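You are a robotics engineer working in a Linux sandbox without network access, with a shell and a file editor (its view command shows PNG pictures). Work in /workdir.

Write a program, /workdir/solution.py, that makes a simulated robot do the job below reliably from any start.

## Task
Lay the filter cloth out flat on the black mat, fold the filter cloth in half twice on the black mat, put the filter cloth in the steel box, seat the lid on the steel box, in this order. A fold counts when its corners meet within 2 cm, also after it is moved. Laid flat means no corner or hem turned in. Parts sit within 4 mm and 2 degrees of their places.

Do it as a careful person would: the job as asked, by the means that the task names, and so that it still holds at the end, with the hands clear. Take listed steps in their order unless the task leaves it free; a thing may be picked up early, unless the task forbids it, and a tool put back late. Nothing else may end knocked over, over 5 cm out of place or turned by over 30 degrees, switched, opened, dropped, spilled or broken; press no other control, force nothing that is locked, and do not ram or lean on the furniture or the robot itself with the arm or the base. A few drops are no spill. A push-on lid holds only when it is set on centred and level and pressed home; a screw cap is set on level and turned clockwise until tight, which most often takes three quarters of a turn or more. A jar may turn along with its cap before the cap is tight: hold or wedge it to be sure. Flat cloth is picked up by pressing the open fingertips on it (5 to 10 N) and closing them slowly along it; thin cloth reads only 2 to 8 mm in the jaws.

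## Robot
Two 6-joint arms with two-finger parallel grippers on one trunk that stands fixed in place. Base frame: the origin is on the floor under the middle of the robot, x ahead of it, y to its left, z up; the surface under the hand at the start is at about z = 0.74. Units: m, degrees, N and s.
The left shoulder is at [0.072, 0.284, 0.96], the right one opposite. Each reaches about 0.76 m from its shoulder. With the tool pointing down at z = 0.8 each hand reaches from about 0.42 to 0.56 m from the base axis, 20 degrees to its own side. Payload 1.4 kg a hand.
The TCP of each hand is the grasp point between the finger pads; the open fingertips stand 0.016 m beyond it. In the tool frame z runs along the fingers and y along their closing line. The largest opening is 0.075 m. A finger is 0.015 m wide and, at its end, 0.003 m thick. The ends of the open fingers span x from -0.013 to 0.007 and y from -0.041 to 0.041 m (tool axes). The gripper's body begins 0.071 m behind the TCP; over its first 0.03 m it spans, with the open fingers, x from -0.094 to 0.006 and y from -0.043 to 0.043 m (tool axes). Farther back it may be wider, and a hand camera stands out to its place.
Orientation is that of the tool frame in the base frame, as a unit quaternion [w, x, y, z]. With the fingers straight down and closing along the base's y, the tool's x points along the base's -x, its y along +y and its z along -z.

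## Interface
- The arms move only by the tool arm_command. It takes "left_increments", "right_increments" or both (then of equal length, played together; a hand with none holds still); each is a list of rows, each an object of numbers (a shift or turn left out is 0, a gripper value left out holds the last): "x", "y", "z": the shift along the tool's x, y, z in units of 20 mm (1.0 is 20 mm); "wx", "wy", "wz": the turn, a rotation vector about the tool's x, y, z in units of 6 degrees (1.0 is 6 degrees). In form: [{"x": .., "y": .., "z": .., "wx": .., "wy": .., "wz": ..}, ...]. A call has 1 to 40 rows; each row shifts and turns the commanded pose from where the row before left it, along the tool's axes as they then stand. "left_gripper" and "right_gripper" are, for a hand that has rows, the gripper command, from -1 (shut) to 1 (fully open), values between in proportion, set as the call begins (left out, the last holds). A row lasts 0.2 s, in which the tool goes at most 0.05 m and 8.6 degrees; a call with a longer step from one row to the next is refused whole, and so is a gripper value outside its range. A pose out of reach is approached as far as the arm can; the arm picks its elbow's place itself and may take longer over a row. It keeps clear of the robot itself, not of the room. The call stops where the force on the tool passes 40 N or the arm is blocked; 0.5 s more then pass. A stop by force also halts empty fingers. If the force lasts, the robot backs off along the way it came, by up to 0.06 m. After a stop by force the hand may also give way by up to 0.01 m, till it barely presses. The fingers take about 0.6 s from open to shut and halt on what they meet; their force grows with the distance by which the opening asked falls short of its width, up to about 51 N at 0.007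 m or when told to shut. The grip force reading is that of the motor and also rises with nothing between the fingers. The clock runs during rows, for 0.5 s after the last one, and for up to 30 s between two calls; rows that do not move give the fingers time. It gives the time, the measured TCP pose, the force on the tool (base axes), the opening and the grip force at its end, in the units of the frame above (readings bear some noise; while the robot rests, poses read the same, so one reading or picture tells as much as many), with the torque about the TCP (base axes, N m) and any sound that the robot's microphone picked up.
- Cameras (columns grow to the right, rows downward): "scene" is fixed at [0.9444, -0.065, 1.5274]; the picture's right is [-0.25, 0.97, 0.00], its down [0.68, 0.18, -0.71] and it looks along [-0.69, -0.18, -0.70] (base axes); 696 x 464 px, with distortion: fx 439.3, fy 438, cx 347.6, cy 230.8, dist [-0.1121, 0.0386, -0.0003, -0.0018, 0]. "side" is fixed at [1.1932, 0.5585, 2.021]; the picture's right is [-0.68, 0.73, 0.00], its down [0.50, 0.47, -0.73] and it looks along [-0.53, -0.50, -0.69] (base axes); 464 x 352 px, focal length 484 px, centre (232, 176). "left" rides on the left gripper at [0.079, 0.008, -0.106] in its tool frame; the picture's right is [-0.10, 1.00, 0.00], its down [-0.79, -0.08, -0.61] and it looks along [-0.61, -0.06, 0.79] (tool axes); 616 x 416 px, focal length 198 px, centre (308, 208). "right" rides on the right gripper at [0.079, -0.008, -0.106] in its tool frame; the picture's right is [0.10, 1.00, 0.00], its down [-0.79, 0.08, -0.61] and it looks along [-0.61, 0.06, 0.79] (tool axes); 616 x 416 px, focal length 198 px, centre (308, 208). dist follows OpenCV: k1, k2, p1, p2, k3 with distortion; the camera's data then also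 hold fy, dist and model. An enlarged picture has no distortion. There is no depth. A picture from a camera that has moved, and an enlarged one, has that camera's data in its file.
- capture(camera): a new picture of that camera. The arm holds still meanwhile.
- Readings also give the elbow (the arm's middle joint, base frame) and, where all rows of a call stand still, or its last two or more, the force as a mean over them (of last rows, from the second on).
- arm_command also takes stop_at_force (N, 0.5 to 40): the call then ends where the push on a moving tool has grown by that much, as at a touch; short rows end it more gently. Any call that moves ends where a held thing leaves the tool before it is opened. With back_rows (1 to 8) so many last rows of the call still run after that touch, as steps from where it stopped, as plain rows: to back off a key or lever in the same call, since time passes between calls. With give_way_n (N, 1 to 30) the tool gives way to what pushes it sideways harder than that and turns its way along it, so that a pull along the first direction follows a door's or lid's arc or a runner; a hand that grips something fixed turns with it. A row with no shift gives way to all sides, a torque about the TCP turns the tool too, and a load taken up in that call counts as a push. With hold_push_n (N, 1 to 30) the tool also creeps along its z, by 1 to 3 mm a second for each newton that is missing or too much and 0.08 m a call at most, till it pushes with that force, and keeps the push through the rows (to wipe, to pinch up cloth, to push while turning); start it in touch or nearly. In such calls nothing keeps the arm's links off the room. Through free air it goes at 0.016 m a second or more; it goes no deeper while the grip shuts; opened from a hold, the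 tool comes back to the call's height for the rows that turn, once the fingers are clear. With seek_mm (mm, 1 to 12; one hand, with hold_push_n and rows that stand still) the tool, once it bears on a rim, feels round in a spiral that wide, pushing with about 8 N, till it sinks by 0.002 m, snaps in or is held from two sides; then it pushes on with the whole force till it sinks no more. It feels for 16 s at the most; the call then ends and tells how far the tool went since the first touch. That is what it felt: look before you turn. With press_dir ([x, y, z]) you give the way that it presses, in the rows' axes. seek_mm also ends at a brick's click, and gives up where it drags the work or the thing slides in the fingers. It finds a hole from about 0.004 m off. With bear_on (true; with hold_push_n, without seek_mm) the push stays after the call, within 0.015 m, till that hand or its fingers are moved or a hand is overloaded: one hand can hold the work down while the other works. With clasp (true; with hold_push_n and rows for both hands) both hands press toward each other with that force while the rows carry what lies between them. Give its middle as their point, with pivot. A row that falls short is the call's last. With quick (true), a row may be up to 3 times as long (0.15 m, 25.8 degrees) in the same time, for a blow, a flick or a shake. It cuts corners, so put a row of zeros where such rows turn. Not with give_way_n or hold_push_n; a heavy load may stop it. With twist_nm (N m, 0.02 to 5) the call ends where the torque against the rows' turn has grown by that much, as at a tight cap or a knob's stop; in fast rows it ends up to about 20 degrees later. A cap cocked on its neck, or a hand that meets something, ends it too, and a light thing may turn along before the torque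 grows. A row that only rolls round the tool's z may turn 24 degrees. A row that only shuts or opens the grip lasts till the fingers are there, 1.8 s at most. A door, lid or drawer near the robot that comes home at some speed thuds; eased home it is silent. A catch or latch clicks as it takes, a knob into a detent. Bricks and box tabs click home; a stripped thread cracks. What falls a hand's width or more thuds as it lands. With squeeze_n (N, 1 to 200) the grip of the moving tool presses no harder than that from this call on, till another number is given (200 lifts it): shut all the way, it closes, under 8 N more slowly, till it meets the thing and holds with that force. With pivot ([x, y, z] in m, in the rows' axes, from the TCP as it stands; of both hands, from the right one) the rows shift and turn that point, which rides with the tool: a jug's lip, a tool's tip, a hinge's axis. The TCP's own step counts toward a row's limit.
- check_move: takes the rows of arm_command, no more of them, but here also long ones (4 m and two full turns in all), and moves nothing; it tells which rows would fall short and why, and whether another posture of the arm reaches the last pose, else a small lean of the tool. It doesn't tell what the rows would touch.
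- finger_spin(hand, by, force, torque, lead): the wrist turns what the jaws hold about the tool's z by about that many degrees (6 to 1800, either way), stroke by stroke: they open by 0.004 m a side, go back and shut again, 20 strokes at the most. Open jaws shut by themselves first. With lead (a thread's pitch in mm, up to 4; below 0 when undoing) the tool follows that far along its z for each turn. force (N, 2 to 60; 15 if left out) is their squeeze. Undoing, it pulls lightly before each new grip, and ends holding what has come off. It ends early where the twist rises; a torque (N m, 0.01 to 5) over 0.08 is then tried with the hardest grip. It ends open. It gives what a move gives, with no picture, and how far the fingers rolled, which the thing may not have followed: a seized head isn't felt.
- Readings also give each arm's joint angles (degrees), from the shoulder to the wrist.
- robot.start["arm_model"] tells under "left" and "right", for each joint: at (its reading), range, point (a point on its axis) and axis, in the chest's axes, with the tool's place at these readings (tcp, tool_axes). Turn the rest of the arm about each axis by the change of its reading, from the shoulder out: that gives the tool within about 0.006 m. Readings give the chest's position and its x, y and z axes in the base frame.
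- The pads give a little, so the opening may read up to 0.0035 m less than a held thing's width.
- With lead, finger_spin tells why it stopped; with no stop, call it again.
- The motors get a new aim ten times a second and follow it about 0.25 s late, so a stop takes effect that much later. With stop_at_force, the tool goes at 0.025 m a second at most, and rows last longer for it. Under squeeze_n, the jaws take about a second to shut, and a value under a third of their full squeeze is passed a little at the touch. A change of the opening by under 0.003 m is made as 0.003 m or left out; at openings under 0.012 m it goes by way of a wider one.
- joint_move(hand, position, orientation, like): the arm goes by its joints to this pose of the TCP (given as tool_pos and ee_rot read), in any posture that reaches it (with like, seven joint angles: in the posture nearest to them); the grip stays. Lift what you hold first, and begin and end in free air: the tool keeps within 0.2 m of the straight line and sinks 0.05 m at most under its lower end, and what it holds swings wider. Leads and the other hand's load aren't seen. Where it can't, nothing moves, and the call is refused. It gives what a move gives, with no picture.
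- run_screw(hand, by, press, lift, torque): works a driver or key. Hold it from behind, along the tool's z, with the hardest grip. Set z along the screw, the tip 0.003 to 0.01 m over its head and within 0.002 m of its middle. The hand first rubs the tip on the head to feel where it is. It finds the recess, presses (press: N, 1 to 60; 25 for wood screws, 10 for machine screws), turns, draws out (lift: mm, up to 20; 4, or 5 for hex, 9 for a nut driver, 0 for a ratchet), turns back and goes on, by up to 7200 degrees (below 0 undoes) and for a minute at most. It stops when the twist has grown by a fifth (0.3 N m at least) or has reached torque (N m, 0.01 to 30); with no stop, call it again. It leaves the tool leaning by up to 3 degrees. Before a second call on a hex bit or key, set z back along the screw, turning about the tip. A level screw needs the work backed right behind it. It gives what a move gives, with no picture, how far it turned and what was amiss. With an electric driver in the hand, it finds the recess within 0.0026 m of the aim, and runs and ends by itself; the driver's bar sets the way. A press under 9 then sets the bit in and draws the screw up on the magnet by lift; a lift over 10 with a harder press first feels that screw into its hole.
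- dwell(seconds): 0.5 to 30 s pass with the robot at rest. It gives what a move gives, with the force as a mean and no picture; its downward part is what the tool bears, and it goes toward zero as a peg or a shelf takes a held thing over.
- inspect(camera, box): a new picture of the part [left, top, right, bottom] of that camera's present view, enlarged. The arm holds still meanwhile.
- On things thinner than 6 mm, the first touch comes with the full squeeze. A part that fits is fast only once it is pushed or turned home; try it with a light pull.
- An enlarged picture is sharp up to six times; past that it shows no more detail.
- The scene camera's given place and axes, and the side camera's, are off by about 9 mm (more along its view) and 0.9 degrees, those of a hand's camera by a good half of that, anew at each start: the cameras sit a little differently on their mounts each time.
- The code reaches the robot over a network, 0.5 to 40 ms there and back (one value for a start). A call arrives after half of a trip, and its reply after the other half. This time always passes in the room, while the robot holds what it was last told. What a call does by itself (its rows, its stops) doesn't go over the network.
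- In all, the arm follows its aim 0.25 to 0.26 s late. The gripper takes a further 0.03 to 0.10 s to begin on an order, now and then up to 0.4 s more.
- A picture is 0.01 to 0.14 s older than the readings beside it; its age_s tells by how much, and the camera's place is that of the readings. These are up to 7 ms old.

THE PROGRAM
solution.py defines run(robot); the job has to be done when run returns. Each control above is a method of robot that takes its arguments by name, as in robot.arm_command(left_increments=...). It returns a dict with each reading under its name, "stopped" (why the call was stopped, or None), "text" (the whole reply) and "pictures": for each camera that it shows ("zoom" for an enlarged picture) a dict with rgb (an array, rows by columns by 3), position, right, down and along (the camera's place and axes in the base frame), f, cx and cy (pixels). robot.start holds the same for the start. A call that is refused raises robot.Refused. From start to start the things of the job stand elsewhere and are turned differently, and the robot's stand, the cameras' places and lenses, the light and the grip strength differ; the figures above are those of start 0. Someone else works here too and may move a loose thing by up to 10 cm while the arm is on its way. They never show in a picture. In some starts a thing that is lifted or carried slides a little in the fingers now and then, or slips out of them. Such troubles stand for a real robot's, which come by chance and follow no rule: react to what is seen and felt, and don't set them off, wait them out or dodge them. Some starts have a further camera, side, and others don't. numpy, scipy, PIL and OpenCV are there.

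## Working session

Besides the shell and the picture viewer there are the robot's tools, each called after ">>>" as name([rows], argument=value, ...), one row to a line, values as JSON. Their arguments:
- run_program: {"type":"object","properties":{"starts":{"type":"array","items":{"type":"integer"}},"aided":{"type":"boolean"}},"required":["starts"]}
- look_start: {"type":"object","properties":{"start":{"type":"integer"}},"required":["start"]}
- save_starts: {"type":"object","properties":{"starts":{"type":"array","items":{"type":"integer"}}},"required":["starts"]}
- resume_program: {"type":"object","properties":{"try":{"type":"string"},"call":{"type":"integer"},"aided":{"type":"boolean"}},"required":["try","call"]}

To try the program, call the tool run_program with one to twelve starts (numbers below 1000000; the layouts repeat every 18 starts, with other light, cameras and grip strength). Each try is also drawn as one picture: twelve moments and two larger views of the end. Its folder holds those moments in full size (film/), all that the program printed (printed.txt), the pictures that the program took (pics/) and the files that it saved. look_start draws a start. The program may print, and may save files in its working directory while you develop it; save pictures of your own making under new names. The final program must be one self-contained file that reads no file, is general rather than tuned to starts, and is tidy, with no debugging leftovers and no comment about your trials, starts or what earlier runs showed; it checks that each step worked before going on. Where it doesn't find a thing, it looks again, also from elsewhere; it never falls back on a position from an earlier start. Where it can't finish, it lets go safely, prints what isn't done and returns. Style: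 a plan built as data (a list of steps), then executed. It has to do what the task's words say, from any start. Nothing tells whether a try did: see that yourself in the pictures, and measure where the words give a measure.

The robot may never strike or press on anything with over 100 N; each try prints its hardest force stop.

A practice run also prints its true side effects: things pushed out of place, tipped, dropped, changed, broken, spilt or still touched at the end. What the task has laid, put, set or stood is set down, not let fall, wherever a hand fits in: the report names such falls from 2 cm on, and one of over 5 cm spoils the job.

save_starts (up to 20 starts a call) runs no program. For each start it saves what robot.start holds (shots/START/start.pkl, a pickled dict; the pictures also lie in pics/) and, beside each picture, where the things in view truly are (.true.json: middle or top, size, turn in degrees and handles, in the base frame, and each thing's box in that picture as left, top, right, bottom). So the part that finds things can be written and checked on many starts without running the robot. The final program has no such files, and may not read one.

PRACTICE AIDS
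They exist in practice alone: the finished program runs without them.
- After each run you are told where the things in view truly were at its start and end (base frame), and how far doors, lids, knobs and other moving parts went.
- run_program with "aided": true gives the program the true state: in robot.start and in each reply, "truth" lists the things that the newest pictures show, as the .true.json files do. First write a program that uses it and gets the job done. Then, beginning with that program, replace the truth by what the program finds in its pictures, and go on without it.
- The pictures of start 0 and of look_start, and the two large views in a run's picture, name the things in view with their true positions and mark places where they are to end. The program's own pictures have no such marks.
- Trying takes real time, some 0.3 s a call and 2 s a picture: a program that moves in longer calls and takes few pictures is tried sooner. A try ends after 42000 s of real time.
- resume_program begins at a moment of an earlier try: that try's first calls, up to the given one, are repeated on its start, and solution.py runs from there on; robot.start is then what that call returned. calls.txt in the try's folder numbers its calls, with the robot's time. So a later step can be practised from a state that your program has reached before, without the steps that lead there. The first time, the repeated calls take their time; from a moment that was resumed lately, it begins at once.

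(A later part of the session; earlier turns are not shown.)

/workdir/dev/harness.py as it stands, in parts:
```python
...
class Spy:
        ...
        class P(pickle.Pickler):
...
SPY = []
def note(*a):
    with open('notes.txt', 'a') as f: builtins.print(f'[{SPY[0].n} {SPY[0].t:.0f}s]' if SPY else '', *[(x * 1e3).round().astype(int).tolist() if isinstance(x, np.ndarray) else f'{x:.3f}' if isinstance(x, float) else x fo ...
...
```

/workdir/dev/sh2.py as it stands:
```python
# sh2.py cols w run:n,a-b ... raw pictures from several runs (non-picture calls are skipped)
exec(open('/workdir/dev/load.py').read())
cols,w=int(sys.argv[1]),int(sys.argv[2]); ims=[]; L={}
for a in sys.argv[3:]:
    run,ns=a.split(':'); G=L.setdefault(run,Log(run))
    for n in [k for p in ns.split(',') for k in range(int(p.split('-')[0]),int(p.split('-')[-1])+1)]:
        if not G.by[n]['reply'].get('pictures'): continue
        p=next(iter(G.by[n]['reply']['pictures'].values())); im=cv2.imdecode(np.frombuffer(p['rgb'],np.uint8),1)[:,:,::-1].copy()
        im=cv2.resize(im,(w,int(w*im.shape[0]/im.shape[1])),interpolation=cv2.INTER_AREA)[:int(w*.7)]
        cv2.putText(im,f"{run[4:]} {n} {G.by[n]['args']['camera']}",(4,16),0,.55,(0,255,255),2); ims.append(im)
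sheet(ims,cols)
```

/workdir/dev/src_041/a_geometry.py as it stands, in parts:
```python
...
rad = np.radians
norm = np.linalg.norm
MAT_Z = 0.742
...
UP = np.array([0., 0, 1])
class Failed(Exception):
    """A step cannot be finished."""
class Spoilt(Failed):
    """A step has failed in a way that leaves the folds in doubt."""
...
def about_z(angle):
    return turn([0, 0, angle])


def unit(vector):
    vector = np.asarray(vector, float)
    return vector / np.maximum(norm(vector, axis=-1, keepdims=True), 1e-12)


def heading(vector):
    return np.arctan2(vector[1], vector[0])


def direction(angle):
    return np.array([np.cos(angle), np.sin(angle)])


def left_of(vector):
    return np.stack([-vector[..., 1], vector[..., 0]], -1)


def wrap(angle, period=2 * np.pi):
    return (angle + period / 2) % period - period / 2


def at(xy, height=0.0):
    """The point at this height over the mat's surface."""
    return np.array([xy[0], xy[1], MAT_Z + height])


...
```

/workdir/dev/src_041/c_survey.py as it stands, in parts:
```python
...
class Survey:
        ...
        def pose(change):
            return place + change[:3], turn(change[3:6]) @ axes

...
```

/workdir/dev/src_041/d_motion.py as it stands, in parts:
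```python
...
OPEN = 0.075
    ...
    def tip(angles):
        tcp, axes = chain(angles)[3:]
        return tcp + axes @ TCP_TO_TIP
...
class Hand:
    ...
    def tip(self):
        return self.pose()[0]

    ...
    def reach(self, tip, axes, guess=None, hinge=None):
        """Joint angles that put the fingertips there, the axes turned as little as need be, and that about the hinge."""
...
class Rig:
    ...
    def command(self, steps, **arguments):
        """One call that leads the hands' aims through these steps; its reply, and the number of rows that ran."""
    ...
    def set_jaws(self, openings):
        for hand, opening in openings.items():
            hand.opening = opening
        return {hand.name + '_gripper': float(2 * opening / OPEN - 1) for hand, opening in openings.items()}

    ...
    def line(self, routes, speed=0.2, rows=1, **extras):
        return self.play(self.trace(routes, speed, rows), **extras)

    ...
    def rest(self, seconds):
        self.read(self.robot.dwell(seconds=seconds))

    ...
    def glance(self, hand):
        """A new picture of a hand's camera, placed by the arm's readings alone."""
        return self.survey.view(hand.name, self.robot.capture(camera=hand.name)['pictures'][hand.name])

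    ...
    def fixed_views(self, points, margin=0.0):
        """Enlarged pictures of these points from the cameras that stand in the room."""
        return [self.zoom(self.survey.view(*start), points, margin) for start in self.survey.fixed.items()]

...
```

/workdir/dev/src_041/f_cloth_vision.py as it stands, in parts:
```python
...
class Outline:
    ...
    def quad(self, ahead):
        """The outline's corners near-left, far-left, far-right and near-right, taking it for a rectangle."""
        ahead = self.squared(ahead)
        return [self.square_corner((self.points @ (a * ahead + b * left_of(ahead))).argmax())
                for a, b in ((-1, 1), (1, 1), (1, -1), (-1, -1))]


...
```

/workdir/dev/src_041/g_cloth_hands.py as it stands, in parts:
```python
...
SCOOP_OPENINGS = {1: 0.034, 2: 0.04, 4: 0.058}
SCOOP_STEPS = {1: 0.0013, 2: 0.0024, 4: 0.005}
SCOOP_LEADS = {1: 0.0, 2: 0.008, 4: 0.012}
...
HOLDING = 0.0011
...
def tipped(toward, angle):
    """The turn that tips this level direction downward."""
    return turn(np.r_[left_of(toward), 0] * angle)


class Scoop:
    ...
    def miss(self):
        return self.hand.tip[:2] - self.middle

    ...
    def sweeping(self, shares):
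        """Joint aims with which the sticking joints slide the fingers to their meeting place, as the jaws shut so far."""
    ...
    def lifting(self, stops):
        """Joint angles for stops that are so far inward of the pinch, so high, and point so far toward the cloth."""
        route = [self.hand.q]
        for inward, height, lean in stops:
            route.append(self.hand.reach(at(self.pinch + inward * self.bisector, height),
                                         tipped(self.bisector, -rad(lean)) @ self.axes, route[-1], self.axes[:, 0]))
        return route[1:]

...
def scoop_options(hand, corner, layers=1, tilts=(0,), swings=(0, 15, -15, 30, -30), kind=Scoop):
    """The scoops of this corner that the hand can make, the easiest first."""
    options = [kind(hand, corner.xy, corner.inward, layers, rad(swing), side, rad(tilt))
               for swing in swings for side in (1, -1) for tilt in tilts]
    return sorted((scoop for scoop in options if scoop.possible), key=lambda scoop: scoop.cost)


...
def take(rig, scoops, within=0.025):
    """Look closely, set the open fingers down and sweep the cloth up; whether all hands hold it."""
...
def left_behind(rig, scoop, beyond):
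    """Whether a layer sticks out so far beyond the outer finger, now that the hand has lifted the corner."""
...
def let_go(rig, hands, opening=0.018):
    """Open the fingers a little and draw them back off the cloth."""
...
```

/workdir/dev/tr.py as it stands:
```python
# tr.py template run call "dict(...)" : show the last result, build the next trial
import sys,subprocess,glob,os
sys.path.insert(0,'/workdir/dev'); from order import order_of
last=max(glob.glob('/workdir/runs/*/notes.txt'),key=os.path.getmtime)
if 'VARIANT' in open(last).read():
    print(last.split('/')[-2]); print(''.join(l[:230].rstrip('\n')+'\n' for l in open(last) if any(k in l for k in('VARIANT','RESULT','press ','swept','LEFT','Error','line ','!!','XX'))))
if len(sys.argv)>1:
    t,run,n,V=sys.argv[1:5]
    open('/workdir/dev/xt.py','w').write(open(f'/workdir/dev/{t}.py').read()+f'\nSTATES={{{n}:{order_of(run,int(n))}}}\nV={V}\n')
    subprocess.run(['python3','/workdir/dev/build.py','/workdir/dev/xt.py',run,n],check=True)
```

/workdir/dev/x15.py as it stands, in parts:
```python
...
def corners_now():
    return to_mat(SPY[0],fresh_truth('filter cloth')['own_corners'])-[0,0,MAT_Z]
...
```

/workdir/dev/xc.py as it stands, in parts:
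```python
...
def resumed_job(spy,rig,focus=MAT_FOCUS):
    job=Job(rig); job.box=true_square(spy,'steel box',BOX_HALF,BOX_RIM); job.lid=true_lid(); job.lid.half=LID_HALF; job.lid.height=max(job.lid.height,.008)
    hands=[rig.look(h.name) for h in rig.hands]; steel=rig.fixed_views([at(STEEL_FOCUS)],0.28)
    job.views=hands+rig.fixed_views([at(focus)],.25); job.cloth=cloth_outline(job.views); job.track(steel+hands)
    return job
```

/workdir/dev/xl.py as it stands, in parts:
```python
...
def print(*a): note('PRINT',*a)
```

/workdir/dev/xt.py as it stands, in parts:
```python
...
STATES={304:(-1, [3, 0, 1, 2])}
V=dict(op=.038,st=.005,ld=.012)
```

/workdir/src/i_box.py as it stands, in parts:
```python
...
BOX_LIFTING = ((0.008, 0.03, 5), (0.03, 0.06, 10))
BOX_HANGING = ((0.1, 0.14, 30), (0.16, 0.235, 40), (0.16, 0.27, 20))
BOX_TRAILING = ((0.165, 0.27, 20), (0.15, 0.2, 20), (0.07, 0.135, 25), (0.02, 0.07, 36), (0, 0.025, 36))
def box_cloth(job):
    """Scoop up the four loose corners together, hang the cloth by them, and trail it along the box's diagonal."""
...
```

```bash
cd /workdir && cat > dev/an108.py <<'EOF'
# all 4-layer loose-corner scoops: state before, tips in the jaws (layer order), result
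import sys,re,os,numpy as np
np.set_printoptions(linewidth=220)
for run in sorted(os.listdir('/workdir/runs')):
    if not(sys.argv[1]<=run[:3]<=sys.argv[2]) or not os.path.exists(f'/workdir/runs/{run}/notes.txt'): continue
    tag=''; order=None; F=None; flat=None; rec=None
    for l in open(f'/workdir/runs/{run}/notes.txt'):
        if '####' in l: tag=l.split('#### ')[1].strip(); continue
        m=re.search(r' limp .* hem (-?1)',l)
        if m:
            side=int(m[1]); near=F[:,0]<F[:,0].mean(); bottom=(F[:,1]-F[:,1].mean())*side<0
            try: order=[int(np.flatnonzero((near==a)&(bottom==b))[0]) for a,b in((1,1),(1,0),(0,0),(0,1))]; flat=F[order]; tries=0
            except IndexError: order=None
        if order is None: pass
        elif tag.startswith('put') and 'press r' in l:
            m=re.search(r'press r \[ *(\S+?)\.? +(\S+?)\.?\] in (\S+) .* z(\S+) off (\S+) F(\S+) step (\S+)',l); tries+=1
            rec=dict(x=m[1],off=m[5],F=m[6],st=m[7],before=F[order],left='')
        elif rec and 'held Scoop' in l: rec['held']=re.search(r'(op\d+).*\| (w\d+)',l).group(1,2); rec['depth']=sorted(-t[2] for t in eval(l.split('tool ')[1]))
        elif rec and 'swept' in l: rec['sw']=l.split('lag ')[1].strip()
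        elif rec and 'LEFT' in l and 'missed True' in l: rec['left']='LEFT'
        m=re.search(r'(== area).*?(\[\[.*?\]\])',l)
        if m:
            F=np.array(eval(m[2]),float)
            if rec and 'held' in rec:
                u=np.array([-1,side])/2**.5; B=rec['before']; P=F[order]
                if P[:,1].mean()<-200: u2=np.sign(P[:,:2].mean(0)-[-100,-317])/2**.5
                else: u2=u
                xy=lambda P:max(np.linalg.norm((a-b)[:2]) for a in P for b in P)
                o=lambda P,u:((P[:,:2]-P[1:,:2].mean(0))@u).round().astype(int)
                print(run[:3],run[9:].rjust(3),tries,'nb'+'SW'[order[0]%2],f'h{side:+d} flat{flat[0,2]:3.0f} z',str(B[:,2].astype(int)).ljust(13),str(o(B,u)).ljust(17),f'xy{xy(B):3.0f} x{rec["x"]} off {rec["off"]:6} F{rec["F"]:2} st{rec["st"]}',*rec['held'],rec.get('sw','').ljust(7),str(rec['depth']).ljust(16),'->',str(o(P,u2)).ljust(17),f'xy{xy(P):3.0f}',rec['left'])
            rec=None
EOF
python3 dev/an108.py 030 039
```

```text
034  37 1 nbS h+1 flat  2 z [2 1 7 7]     [  2   6   6 -12] xy 19 x-129 off 1,-4   F6  st5.0 op50 w38 -2 z2.1 [0, 6, 18, 18]   -> [ 3 -2  5 -2]     xy 11 
034  38 1 nbS h+1 flat  9 z [ 1  3  5 37] [  58   61   63 -123] xy189 x-225 off 0,-1   F5  st5.0 op50 w25 12 z2.2 [-36, -8, 5, 6]  -> [  41   55   69 -124] xy193 LEFT
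034  38 2 nbS h+1 flat  9 z [ 1  2 -1 28] [  41   55   69 -124] xy193 x-236 off -3,4   F6  st6.8 op50 w23 17 z2.1 [-61, -15, 3, 6] -> [  31   48   70 -117] xy187 LEFT
034  38 3 nbS h+1 flat  9 z [ 1  0 -1 30] [  31   48   70 -117] xy187 x-254 off 0,2    F9  st3.5 op50 w23 3 z-0.4 [-8, -6, 1, 10]  -> [  25   55   76 -131] xy214 LEFT
034  41 1 nbW h-1 flat 19 z [ 1  2 13  9] [  54   57   53 -109] xy167 x-194 off -6,2   F11 st5.0 op50 w23 -0 z3.2 [-48, -1, 8, 22] -> [  29   49   53 -102] xy155 LEFT
034  41 2 nbW h-1 flat 19 z [ 1  1 11  6] [  29   49   53 -102] xy155 x-207 off -6,-0  F11 st6.8 op50 w18 2 z2.5  [-66, -8, -2, 20] -> [  23   38   62 -101] xy164 LEFT
034  41 3 nbW h-1 flat 19 z [ 1  1 10  5] [  23   38   62 -101] xy164 x-219 off -4,-1  F6  st3.5 op50 w18 -1 z2.9 [-36, -14, -12, 13] -> [-53 -59 150 -91] xy285 LEFT
034  48 1 nbW h-1 flat  1 z [5 4 7 9]     [ 4 -2  2  0]     xy 31 x-186 off -4,1   F8  st5.0 op50 w30 -1 z4.0 [5, 7, 10, 17]   -> [ 7 -6  4  2]     xy 29 
034  49 1 nbS h-1 flat  3 z [ 1  8 14  9] [ 8  2  6 -8]     xy 18 x-200 off -3,1   F7  st5.0 op50 w38 -1 z4.8 [9, 12, 17, 17]  -> [ 4 -4  6 -2]     xy 26 
034  53 1 nbS h+1 flat  6 z [ 1  5  5 11] [ 1  0  7 -7]     xy 16 x-189 off -0,0   F6  st5.0 op50 w36 0 z3.0  [4, 5, 6, 24]    -> [-5 -6  5  1]     xy 14 
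035  55 1 nbS h-1 flat  5 z [ 3  8  1 18] [ 13   4   8 -12] xy 25 x-151 off -2,3   F6  st5.0 op50 w37 1 z5.0  [3, 4, 6, 24]    -> [ 5 -2  2  0]     xy 17 
035  56 1 nbS h+1 flat  6 z [1 4 3 8]     [-2 -3  7 -5]     xy 14 x-230 off -1,-3  F6  st5.0 op50 w32 1 z2.2  [1, 6, 9, 26]    -> [-25 -11   8   2] xy 34 LEFT
035  57 1 nbS h+1 flat  0 z [ 4 11 17 18] [ 5 -4 13 -8]     xy 23 x-226 off 1,-3   F11 st5.0 op50 w31 2 z2.6  [-1, 0, 4, 14]   -> [-17  -8  12  -4] xy 30 LEFT
035  61 1 nbS h-1 flat  1 z [ 1  2  9 15] [  7   3   8 -12] xy 21 x-141 off -4,-2  F8  st5.0 op50 w40 -2 z3.4 [3, 8, 14, 23]   -> [ 8 -2  8 -6]     xy 18 
035  62 1 nbS h-1 flat  1 z [ 3  1  1 11] [-2 -7 10 -4]     xy 21 x-203 off -5,0   F10 st5.0 op50 w33 -1 z3.8 [0, 9, 10, 29]   -> [ 2 -6  7  0]     xy 28 
035  66 1 nbS h+1 flat 11 z [ 6 12  9 19] [  9  -3  14 -12] xy 30 x-188 off -1,-1  F9  st5.0 op50 w36 0 z3.7  [5, 7, 11, 24]   -> [-3 -4 12 -8]     xy 26 
035  68 1 nbS h+1 flat 14 z [ 1  3  5 13] [ 1 -2  8 -6]     xy 21 x-132 off 0,-3   F11 st5.0 op50 w41 -1 z2.4 [0, 3, 4, 28]    -> [ 2 -2  3 -1]     xy 24 
035  71 1 nbS h-1 flat  1 z [ 2  1  2 15] [ 0 -1  9 -8]     xy 19 x-190 off -2,-0  F11 st5.0 op50 w31 0 z3.5  [0, 7, 7, 23]    -> [-25  -9   9   0] xy 35 LEFT
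036  76 1 nbS h+1 flat  7 z [4 4 0 8]     [-6 -5  8 -3]     xy 16 x-229 off 0,-1   F7  st5.0 op58 w35 -0 z2.8 [0, 5, 6, 16]    -> [-4 -8  7  1]     xy 18 
036  80 1 nbS h-1 flat 13 z [ 1  2 10 19] [-2 -3  9 -6]     xy 18 x-209 off -6,-1  F8  st5.0 op58 w30 1 z3.5  [-3, 5, 16, 33]  -> [-35 -12   9   3] xy 44 LEFT
036  84 1 nbS h-1 flat  1 z [2 4 2 7]     [-2 -4  8 -3]     xy 17 x-199 off -6,-2  F10 st5.0 op58 w42 -1 z3.3 [7, 13, 13, 17]  -> [ 1 -7  7  0]     xy 28 
036  88 1 nbS h+1 flat  1 z [1 3 3 6]     [-2 -3  9 -6]     xy 21 x-217 off -1,-3  F8  st5.0 op58 w42 -3 z0.1 [-1, 10, 14, 29] -> [ 1 -7 10 -3]     xy 18 
037 100 3 nbS h-1 flat  7 z [ 1  2 10 10] [ 0  0  9 -9]     xy 26 x-183 off -4,-1  F12 st3.5 op58 w32 3 z0.9  [-13, 2, 25, 32] -> [-28 -15  12   3] xy 43 
037 102 1 nbS h-1 flat  6 z [ 1  5 12 12] [ 4 -1  6 -5]     xy 13 x-190 off -6,-1  F10 st5.0 op58 w38 0 z3.4  [3, 4, 18, 18]   -> [-1 -2  6 -4]     xy 11 
037 103 1 nbW h+1 flat  1 z [1 2 7 8]     [-4 -2  6 -4]     xy 17 x-191 off 1,-5   F9  st5.0 op58 w40 2 z2.0  [-1, 6, 11, 27]  -> [-5 -3  2  1]     xy 26 
037 107 3 nbS h-1 flat  5 z [ 1  8  9 11] [-1 -2  8 -6]     xy 30 x-211 off -5,1   F10 st3.5 op58 w27 9 z0.7  [-11, -10, 13, 17] -> [-26 -18  12   5] xy 40 
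037 116 1 nbW h+1 flat  7 z [ 7  9 18 18] [ 3  7  1 -8]     xy 15 x-206 off 3,-5   F12 st5.0 op58 w40 6 z3.7  [6, 7, 10, 26]   -> [-2 -3  2  1]     xy 21 
037  95 1 nbS h+1 flat  8 z [ 3  1 12 15] [  9   8   7 -15] xy 29 x-223 off -2,0   F10 st5.0 op58 w38 5 z5.4  [-4, 0, 8, 25]   -> [ -4 -10  17  -7] xy 27 
037  98 1 nbW h+1 flat  5 z [10 12 21 18] [-5  3  2 -5]     xy 13 x-192 off -0,-3  F9  st5.0 op58 w34 6 z3.6  [15, 15, 16, 29] -> [-6 -4  0  4]     xy 17 
038 111 1 nbW h+1 flat  6 z [ 6 11 11 12] [ 1  1 -3  1]     xy 26 x-229 off -1,-2  F9  st5.0 op58 w39 5 z2.0  [4, 9, 14, 35]   -> [-5 -3 -5  8]     xy 23 
038 112 1 nbS h+1 flat  9 z [ 1  3 -1 17] [ 2 -2 11 -9]     xy 20 x-235 off -0,-3  F6  st5.0 op58 w38 -1 z1.5 [0, 3, 5, 24]    -> [ -7 -16  12   3] xy 30 LEFT
038 113 1 nbW h-1 flat  1 z [1 3 1 9]     [-8 -9  9  0]     xy 18 x-214 off -3,-2  F4  st5.0 op58 w46 -3 z4.2 [5, 14, 18, 44]  -> [-7 -8  4  4]     xy 16 
038 115 1 nbW h-1 flat  8 z [ 3  6 14  7] [ 0  2 -2  0]     xy 13 x-146 off -6,-1  F12 st5.0 op58 w36 1 z4.2  [8, 11, 19, 32]  -> [-3 -2 -2  4]     xy  8 
038 120 1 nbW h-1 flat  1 z [ 1  3 16 12] [ 0  2  0 -2]     xy  7 x-200 off -5,-2  F10 st5.0 op58 w38 0 z3.8  [-1, 3, 22, 35]  -> [-15  -1  -1   2] xy 17 
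038 122 1 nbW h+1 flat  3 z [ 1 10  8 16] [ 0 -5  5  0]     xy 11 x-128 off -1,-2  F11 st5.0 op58 w42 0 z1.9  [-1, 15, 17, 34] -> [-15  -1   0   0] xy 17 
039 127 1 nbW h+1 flat  1 z [ 3  2 17 12] [ 7  5 -3 -2]     xy 11 x-137 off 1,-3   F7  st5.0 op58 w45 -1 z1.6 [4, 5, 18, 21]   -> [-10   0   2  -2] xy 13 
039 128 1 nbW h+1 flat 12 z [1 1 2 9]     [-16   2   4  -5] xy 20 x-219 off -1,1   F5  st5.0 op58 w42 -0 z1.9 [-4, 5, 8, 18]   -> [-14   0   1  -2] xy 19 
039 129 1 nbW h+1 flat 11 z [ 1  3 21 21] [-8  6 -2 -4]     xy 18 x-224 off -1,5   F10 st5.0 op58 w40 5 z0.4  [-6, 1, 32, 33]  -> [-34  -8   4   3] xy 42 
039 130 1 nbW h+1 flat  1 z [ 1  2 11 10] [ 1  3  0 -3]     xy 12 x-229 off -1,-2  F7  st5.0 op58 w32 -1 z1.7 [6, 9, 16, 26]   -> [-32  -7   3   4] xy 38 LEFT
039 131 1 nbW h-1 flat  5 z [3 4 4 9]     [ 0 -4  6 -2]     xy 10 x-203 off -4,-1  F9  st5.0 op58 w42 -3 z5.4 [6, 9, 16, 23]   -> [-6  0  1 -1]     xy 12 
039 134 1 nbW h+1 flat  1 z [ 7  6 11 16] [ 2  0 -2  2]     xy  4 x-202 off 1,-6   F9  st5.0 op58 w37 5 z2.2  [1, 8, 9, 32]    -> [-9 -6 -6 12]     xy 30 LEFT
039 135 1 nbW h-1 flat  1 z [ 2  4 14  7] [ 6  8 -5 -3]     xy 14 x-224 off -5,0   F7  st5.0 op58 w38 -1 z6.7 [10, 16, 22, 31] -> [ 2 -3  1  1]     xy 10 
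039 137 1 nbW h-1 flat  1 z [ 1  3 12 11] [ 0 -1  0  1]     xy 14 x-142 off -5,-0  F8  st5.0 op58 w35 2 z3.3  [1, 6, 12, 17]   -> [-10  -7   1   6] xy 18 
039 139 1 nbW h-1 flat  7 z [ 1  6  8 11] [ 2  8 -7 -1]     xy 17 x-195 off -6,-2  F9  st5.0 op58 w42 3 z3.0  [0, 5, 12, 43]   -> [-26  -5  -4   9] xy 35 
039 140 1 nbW h-1 flat 10 z [1 2 4 7]     [ 0  1  3 -4]     xy  7 x-137 off -5,-2  F11 st5.0 op58 w56 -1 z3.0 [1, 4, 5, 6]     -> [-15  -2  -4   6] xy 21 
039 142 1 nbW h+1 flat 13 z [ 5  7 13  9] [ 5  8 -4 -4]     xy 13 x-220 off 0,-6   F7  st5.0 op58 w41 4 z1.6  [6, 13, 19, 33]  -> [-7  2 -3  1]     xy 15 
```

```bash
cd /workdir && cat > dev/x27.py <<'EOF'
def tool_tips(s):
    C=corners_now(); t,A=s.hand.pose(); return (C[ORDER]-(t-[0,0,MAT_Z]))@A
def stage_left(s,off):
    C=corners_now(); note('   LEFT',f'pic{SPY[0].n} share {off:.2f} missed {bool((C[:,2]<.025).any())} tool',tool_tips(s))
def stage_fold(tag,scoops): pass
def stage_scoop(tag,scoops):
    if tag in('down','shut'): SPY[0].inspect(camera='right',box=[218,120,398,242])
def spread_now(tag,u):
    P=corners_now()[ORDER]; Q=P-P.mean(0); u=np.r_[u,0]; v=np.cross(UP,u)
    note('RESULT',tag,'out',Q@u,'lat',Q@v,'z',P[:,2],f'D {max(norm(a-b) for a in P for b in P)*1e3:.0f} xy {max(norm((a-b)[:2]) for a in P for b in P)*1e3:.0f}')
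def filmed_sweep(rig,scoops):
    s=scoops[0]; h=s.hand; shares=np.linspace(0,1,V['film']+1); aims=s.sweeping(shares)
    rig.command({h:list(np.linspace(h.aim,aims[0],3)[1:])})
    for share,aim in zip(shares[1:],aims[1:]):
        rig.command({h:list(np.linspace(h.aim,aim,3)[1:])},**rig.set_jaws({h:s.opening*(1-share)}),squeeze_n=30)
        SPY[0].inspect(camera='right',box=[218,120,398,242]); C=corners_now()[ORDER]; t,A=h.pose(); y=A[:,1]*np.sign(A[:2,1]@s.inward)
        f=[t+k*y*h.width/2-[0,0,MAT_Z] for k in(-1,1)]
        note('XX',f'w{h.width*1e3:.0f} F{h.force[2]:.0f} outer',np.array([(f[0][:2]-s.xy)@s.inward,f[0][2]]),'inner',np.array([(f[1][:2]-s.xy)@s.inward,f[1][2]]),'tips in',(C[:,:2]-s.xy)@s.inward,'z',C[:,2])
    rig.rest(.5); note('  swept',f'w{h.width*1e4:.0f}'); s.pinch=h.tip[:2]
    rig.line({h:[s.pose(0.016,s.pinch,1)]},speed=0.1)
ORDER=None
def experiment(spy,rig,resumed):
    global ORDER,sweep
    hem,ORDER=STATES[spy.n]
    job=resumed_job(spy,rig); job.hem_side=hem
    note('VARIANT',V); spread_now('F2',unit(np.array([-1.,hem])))
    SCOOP_OPENINGS[4],SCOOP_STEPS[4],SCOOP_LEADS[4]=V['op'],V['st'],V['ld']
    for k in ('margin','press','narrowest'):
        if k in V: setattr(Scoop,k,V[k])
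    if V.get('film'): sweep=filmed_sweep
    try: box_cloth(job)
    except Failed as e: return note('RESULT',e)
    rig.glance(rig.right); c=corners_now().mean(0)[:2]
    spread_now('BOX',unit(np.sign(c-job.box.middle))); rig.fixed_views([at(job.box.middle)],.12)
EOF
python3 dev/tr.py x27 039_start139 304 "dict(op=.058,st=.008,ld=.012,narrowest=.035,film=8)" >/dev/null
```

```text
(no output)
```

>>> resume_program(try="039_start139", call=304, aided=true)

```text
start 139: the program ran to its end; ended at 380 s after 40 calls; force stops 0; side effects: none; picture: runs/043_start139/film.png
truly, at the start (base frame, m): filter cloth middle [0.429, 0.252, 0.758], its own corners [[0.464, 0.34, 0.743], [0.502, 0.197, 0.741], [0.467, 0.133, 0.743], [0.354, 0.272, 0.741]], 25% lying open; black mat top [0.48, -0.02, 0.742], turned -90.0 degrees; cloth box top [0.38, -0.337, 0.744], turned -90.0 degrees; steel lid middle [0.643, -0.302, 0.758], turned -8.0 degrees; steel box middle [0.38, -0.337, 0.765], turned -90.0 degrees
truly, at the end (base frame, m): filter cloth middle [0.351, 0.002, 0.747], its own corners [[0.28, -0.066, 0.744], [0.272, -0.064, 0.752], [0.27, -0.07, 0.758], [0.289, -0.055, 0.749]], 26% lying open; black mat top [0.48, -0.02, 0.742], turned -90.0 degrees; cloth box top [0.38, -0.337, 0.744], turned -90.0 degrees; steel lid middle [0.643, -0.302, 0.758], turned -8.0 degrees; steel box middle [0.38, -0.337, 0.765], turned -90.0 degrees
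```

```bash
cd /workdir; python3 dev/tr.py; python3 dev/sh2.py 3 400 043_start139:316-337
```

```text
043_start139
[311 0s] VARIANT {'op': 0.058, 'st': 0.008, 'ld': 0.012, 'narrowest': 0.035, 'film': 8}
[311 0s] RESULT F2 out [2, 8, -8, -2] lat [1, 4, -1, -4] z [1, 6, 8, 11] D 17 xy 17
[319 360s] press r [-202.  -48.] in 43 face -47 tilt 0 z1 off -2,-1 F11 step 8.0 |
[323 362s] XX w50 F11 outer [-5, -2] inner [45, 3] tips in [9, 2, 15, 11] z [1, 4, 11, 17]
[325 364s] XX w45 F12 outer [-5, -2] inner [40, 3] tips in [9, 2, 14, 9] z [1, 4, 11, 18]
[327 364s] XX w36 F16 outer [-3, -2] inner [33, 3] tips in [8, 1, 8, 3] z [1, 3, 12, 19]
[328 366s] !! stopped in row 2 (right hand): the held thing left the tool; the commanded pose is now the measured one
[329 366s] XX w27 F3 outer [5, -2] inner [32, 2] tips in [9, 7, 5, 5] z [1, 1, 12, 22]
[331 368s] XX w22 F12 outer [20, -1] inner [41, 3] tips in [23, 20, 17, 14] z [1, 8, 16, 33]
[333 368s] XX w13 F14 outer [24, -1] inner [36, 1] tips in [26, 25, 21, 19] z [1, 8, 16, 35]
[334 370s] !! stopped in row 2 (right hand): the held thing left the tool; the commanded pose is now the measured one
[335 370s] XX w8 F3 outer [40, 0] inner [48, 2] tips in [25, 40, 37, 40] z [10, 18, 21, 39]
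[337 371s] XX w3 F9 outer [49, -1] inner [52, 0] tips in [25, 47, 46, 45] z [10, 17, 21, 38]
[338 372s]   swept w34
[341 375s]    LEFT pic341 share 0.37 missed True tool [[2, -63, 40], [-6, -1, -16], [8, 0, -20], [8, 3, -36]]
[344 380s] RESULT a layer was left behind
```

View /workdir/dev/t.png

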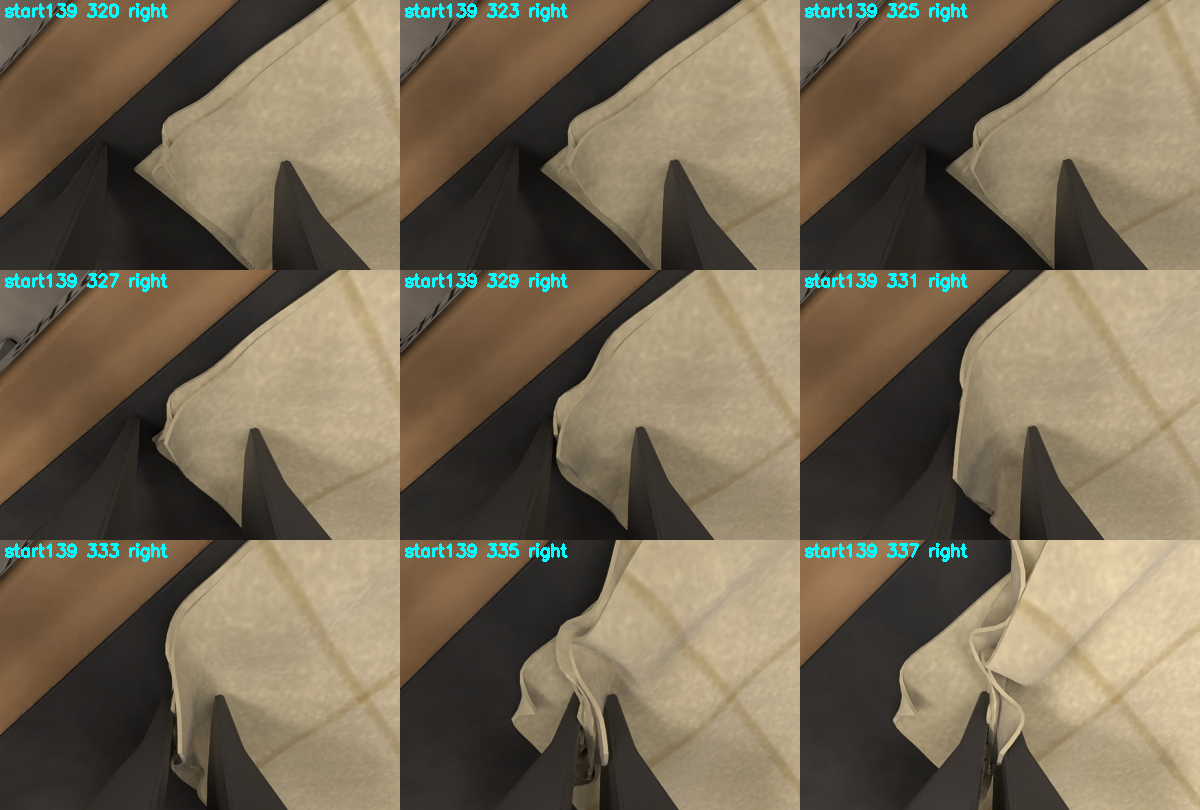

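```bash
cd /workdir && cat >> dev/x27.py <<'EOF'
class Straddle(Pinch):
    aims=2
    def place(self):
        super().place(); self.lead=0.
    def amiss(self,rig): return norm(self.miss())>.005
def box_cloth(job):
    rig, box, hand = job.rig, job.box, job.rig.right
    corner = job.cloth.quad(job.site.ahead)[0 if job.hem_side > 0 else 3]
    kind=globals()[V.get('kind','Scoop')]
    for k in ('inset','press','margin'):
        if k in V: setattr(kind,k,V[k])
    options = [s for s in scoop_options(hand, corner, 4, (0,), (V.get('swing',0),), kind) if direction(s.facing) @ job.site.ahead > -.3]
    scoop = options[0]
    if not take(rig, [scoop], 0.02): raise Failed('the folded cloth cannot be taken')
    k=V.get('lean',1); L=lambda stops:[(a,b,c*k) for a,b,c in stops]
    rig.line({hand: scoop.lifting(L(BOX_LIFTING))}, speed=0.1); left_behind(rig, scoop, 0.19)
    if (corners_now()[:,2]<.02).any(): raise Failed('left behind')
    yaw = wrap(box.yaw + np.pi / 4 - heading(scoop.bisector), np.pi / 2)
    way = -direction(heading(scoop.bisector) + yaw)
    route = scoop.lifting(L(BOX_HANGING))
    for (back, height, lean),other in zip(BOX_TRAILING,V.get('leans',[None]*9)):
        route.append(hand.reach(at(box.middle + (V.get('end',0.073) - back) * way, height),
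                                tipped(way, rad(lean if other is None else other)) @ about_z(yaw) @ scoop.axes, route[-1], np.r_[left_of(way), 0]))
    for part in (slice(0, 4), slice(4, None)):
        if not rig.line({hand: route[part]}, speed=0.14) or hand.width < HOLDING:
            raise Spoilt('the cloth was lost on the way')
        if not part.start: rig.fixed_views([hand.tip-[0,0,.1]],.16)
    let_go(rig, [hand], 0.022)
EOF
python3 dev/tr.py x27 039_start139 304 "dict(op=.075,st=0,ld=0,kind='Straddle',inset=.02,press=4,lean=-.8,leans=[-20,-20,-15,-5,0],end=.085)" >/dev/null
```

```text
(no output)
```

>>> resume_program(try="039_start139", call=304, aided=true)

```text
start 139: the program ran to its end; ended at 385 s after 28 calls; force stops 0; side effects: none; picture: runs/044_start139/film.png
truly, at the start (base frame, m): filter cloth middle [0.429, 0.252, 0.758], its own corners [[0.464, 0.34, 0.743], [0.502, 0.197, 0.741], [0.467, 0.133, 0.743], [0.354, 0.272, 0.741]], 25% lying open; black mat top [0.48, -0.02, 0.742], turned -90.0 degrees; cloth box top [0.38, -0.337, 0.744], turned -90.0 degrees; steel lid middle [0.643, -0.302, 0.758], turned -8.0 degrees; steel box middle [0.38, -0.337, 0.765], turned -90.0 degrees
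truly, at the end (base frame, m): filter cloth middle [0.37, -0.335, 0.755], its own corners [[0.314, -0.403, 0.766], [0.319, -0.395, 0.767], [0.319, -0.409, 0.766], [0.307, -0.418, 0.745]], 24% lying open; black mat top [0.48, -0.02, 0.742], turned -90.0 degrees; cloth box top [0.38, -0.337, 0.744], turned -90.0 degrees; steel lid middle [0.643, -0.302, 0.758], turned -8.0 degrees; steel box middle [0.38, -0.337, 0.765], turned -90.0 degrees
```

```bash
cd /workdir; python3 dev/tr.py; python3 dev/sh2.py 3 400 044_start139:314-332
```

```text
044_start139
[311 0s] VARIANT {'op': 0.075, 'st': 0, 'ld': 0, 'kind': 'Straddle', 'inset': 0.02, 'press': 4, 'lean': -0.8, 'leans': [-20, -20, -15, -5, 0], 'end': 0.085}
[311 0s] RESULT F2 out [2, 8, -8, -2] lat [1, 4, -1, -4] z [1, 6, 8, 11] D 17 xy 17
[316 356s] press r [-204.  -47.] in 133 face 43 tilt 0 z-3 off -3,-1 F10 step 0.0 |
[319 364s]   swept w34 lag 0 z-2.4
[323 367s]    LEFT pic323 share 0.46 missed False tool [[8, 0, -6], [0, 1, -19], [-15, -1, -19], [-3, 1, -21]]
[330 385s] RESULT BOX out [14, -2, -11, -1] lat [3, -3, -5, 5] z [3, 24, 25, 24] D 34 xy 26
```

View /workdir/dev/t.png

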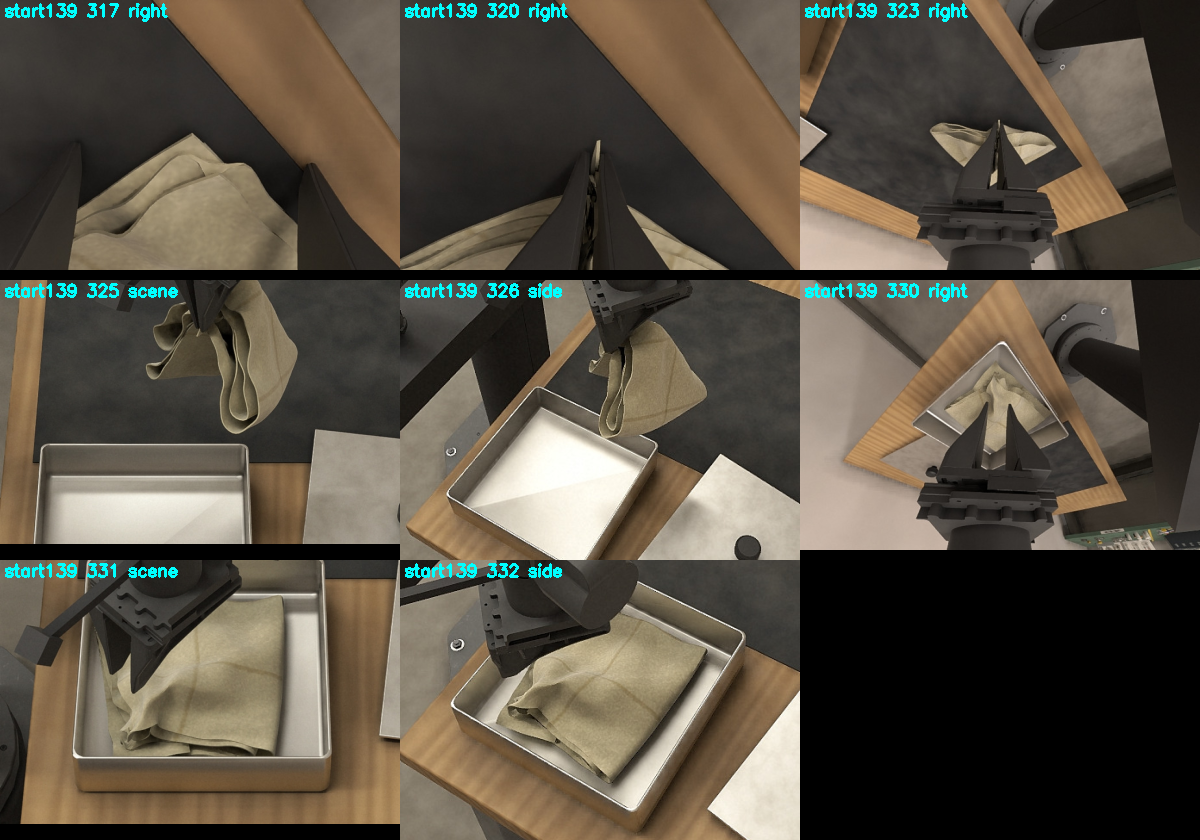

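```bash
cd /workdir && cat > dev/x28.py <<'EOF'
def stage_fold(tag,scoops): pass
def stage_scoop(tag,scoops):
    if tag in('down','shut'): SPY[0].rig.glance(scoops[0].hand)
def spread_now(tag,u):
    P=corners_now()[ORDER]; Q=P-P.mean(0); u=np.r_[u,0]; v=np.cross(UP,u)
    note('RESULT',tag,'out',Q@u,'lat',Q@v,'z',P[:,2],f'D {max(norm(a-b) for a in P for b in P)*1e3:.0f} xy {max(norm((a-b)[:2]) for a in P for b in P)*1e3:.0f}','at',P.mean(0)-SPY[0].rig.right.tip+[0,0,MAT_Z])
class Straddle(Pinch):
    aims,press=2,4.
    def place(self):
        super().place(); self.lead,self.opening=0.,OPEN
    def amiss(self,rig): return norm(self.miss())>.005
def box_cloth(job):
    rig, box, hand = job.rig, job.box, job.rig.right
    corner = job.cloth.quad(job.site.ahead)[2 if job.hem_side > 0 else 1]
    Straddle.inset=V['inset']
    scoop = scoop_options(hand, corner, 4, (0,), (0,), Straddle)[0]
    if not take(rig, [scoop], 0.02): raise Failed('the folded cloth cannot be taken')
    lean=V.get('lean',0)
    rig.line({hand: scoop.lifting(((0.01,.06,lean/2),(.03,.19,lean)))}, speed=0.12)
    rig.fixed_views([hand.tip+np.r_[.08*scoop.bisector,-.03]],.16); spread_now('high',scoop.bisector)
    yaw = wrap(box.yaw + np.pi / 4 - heading(scoop.bisector), np.pi / 2)
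    way = direction(heading(scoop.bisector) + yaw); route=[hand.q]
    for height,share in ((.19,1),(.1,1),(.05,.5),(.008,0)):
        route.append(hand.reach(at(box.middle - V['end'] * way, height), tipped(way, -rad(lean*share)) @ about_z(yaw) @ scoop.axes, route[-1], np.r_[left_of(way), 0]))
    rig.line({hand: route[1:3]}, speed=0.14)
    rig.fixed_views([at(box.middle,.05)],.16); spread_now('low',way)
    rig.line({hand: route[3:]}, speed=0.1)
    let_go(rig, [hand], 0.03)
    rig.glance(hand); spread_now('BOX',way); rig.fixed_views([at(job.box.middle)],.12)
def experiment(spy,rig,resumed):
    global ORDER
    hem,ORDER=STATES[spy.n]
    job=resumed_job(spy,rig); job.hem_side=hem
    note('VARIANT',V); spread_now('F2',unit(np.array([-1.,hem])))
    try: box_cloth(job)
    except Failed as e: return note('RESULT',e)
EOF
python3 dev/tr.py x28 039_start139 304 "dict(inset=.02,lean=0,end=.085)" >/dev/null
```

```text
(no output)
```

>>> resume_program(try="039_start139", call=304, aided=true)

```text
start 139: the program ran to its end; ended at 381 s after 32 calls; force stops 0; side effects: none; picture: runs/045_start139/film.png
truly, at the start (base frame, m): filter cloth middle [0.429, 0.252, 0.758], its own corners [[0.464, 0.34, 0.743], [0.502, 0.197, 0.741], [0.467, 0.133, 0.743], [0.354, 0.272, 0.741]], 25% lying open; black mat top [0.48, -0.02, 0.742], turned -90.0 degrees; cloth box top [0.38, -0.337, 0.744], turned -90.0 degrees; steel lid middle [0.643, -0.302, 0.758], turned -8.0 degrees; steel box middle [0.38, -0.337, 0.765], turned -90.0 degrees
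truly, at the end (base frame, m): filter cloth middle [0.43, -0.307, 0.761], its own corners [[0.42, -0.234, 0.77], [0.448, -0.234, 0.745], [0.423, -0.253, 0.745], [0.429, -0.234, 0.769]], 14% lying open; black mat top [0.48, -0.02, 0.742], turned -90.0 degrees; cloth box top [0.38, -0.334, 0.744], turned -89.0 degrees; steel lid middle [0.643, -0.302, 0.758], turned -8.0 degrees; steel box middle [0.38, -0.334, 0.765], turned -89.0 degrees
```

```bash
cd /workdir; python3 dev/tr.py; python3 dev/sh2.py 3 400 045_start139:314-336
```

```text
045_start139
[311 0s] VARIANT {'inset': 0.02, 'lean': 0, 'end': 0.085}
[311 0s] RESULT F2 out [2, 8, -8, -2] lat [1, 4, -1, -4] z [1, 6, 8, 11] D 17 xy 17 at [35, 91, -322]
[319 359s] press r [-29. 114.] in -48 face 42 tilt 12 z-1 off -0,2 F12 step 0.0 |
[322 367s]   swept w27 lag -3 z-0.7
[327 371s] RESULT high out [-3, 2, 0, 2] lat [0, 1, -1, -1] z [1, 1, 22, 18] D 21 xy 6 at [-32, -32, -174]
[330 376s] RESULT low out [-18, -10, 11, 17] lat [24, -14, -5, -4] z [16, 21, 43, 3] D 49 xy 44 at [-4, 49, -78]
[334 381s] RESULT BOX out [-3, 4, -16, 15] lat [-4, -10, 9, 5] z [27, 28, 3, 3] D 38 xy 31 at [-5, 45, -60]
```

View /workdir/dev/t.png

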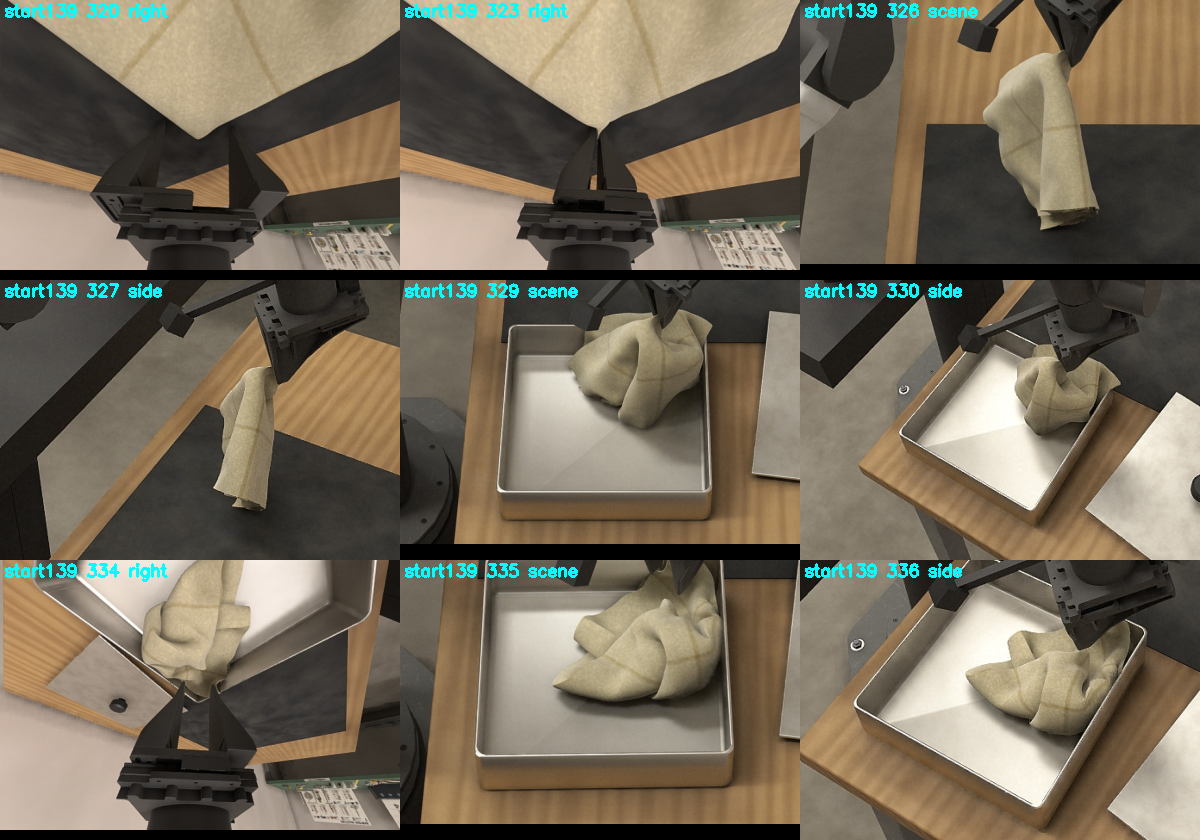

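```bash
cd /workdir && python3 dev/sh2.py 2 620 044_start139:325,326,331,332
```

```text
(no output)
```

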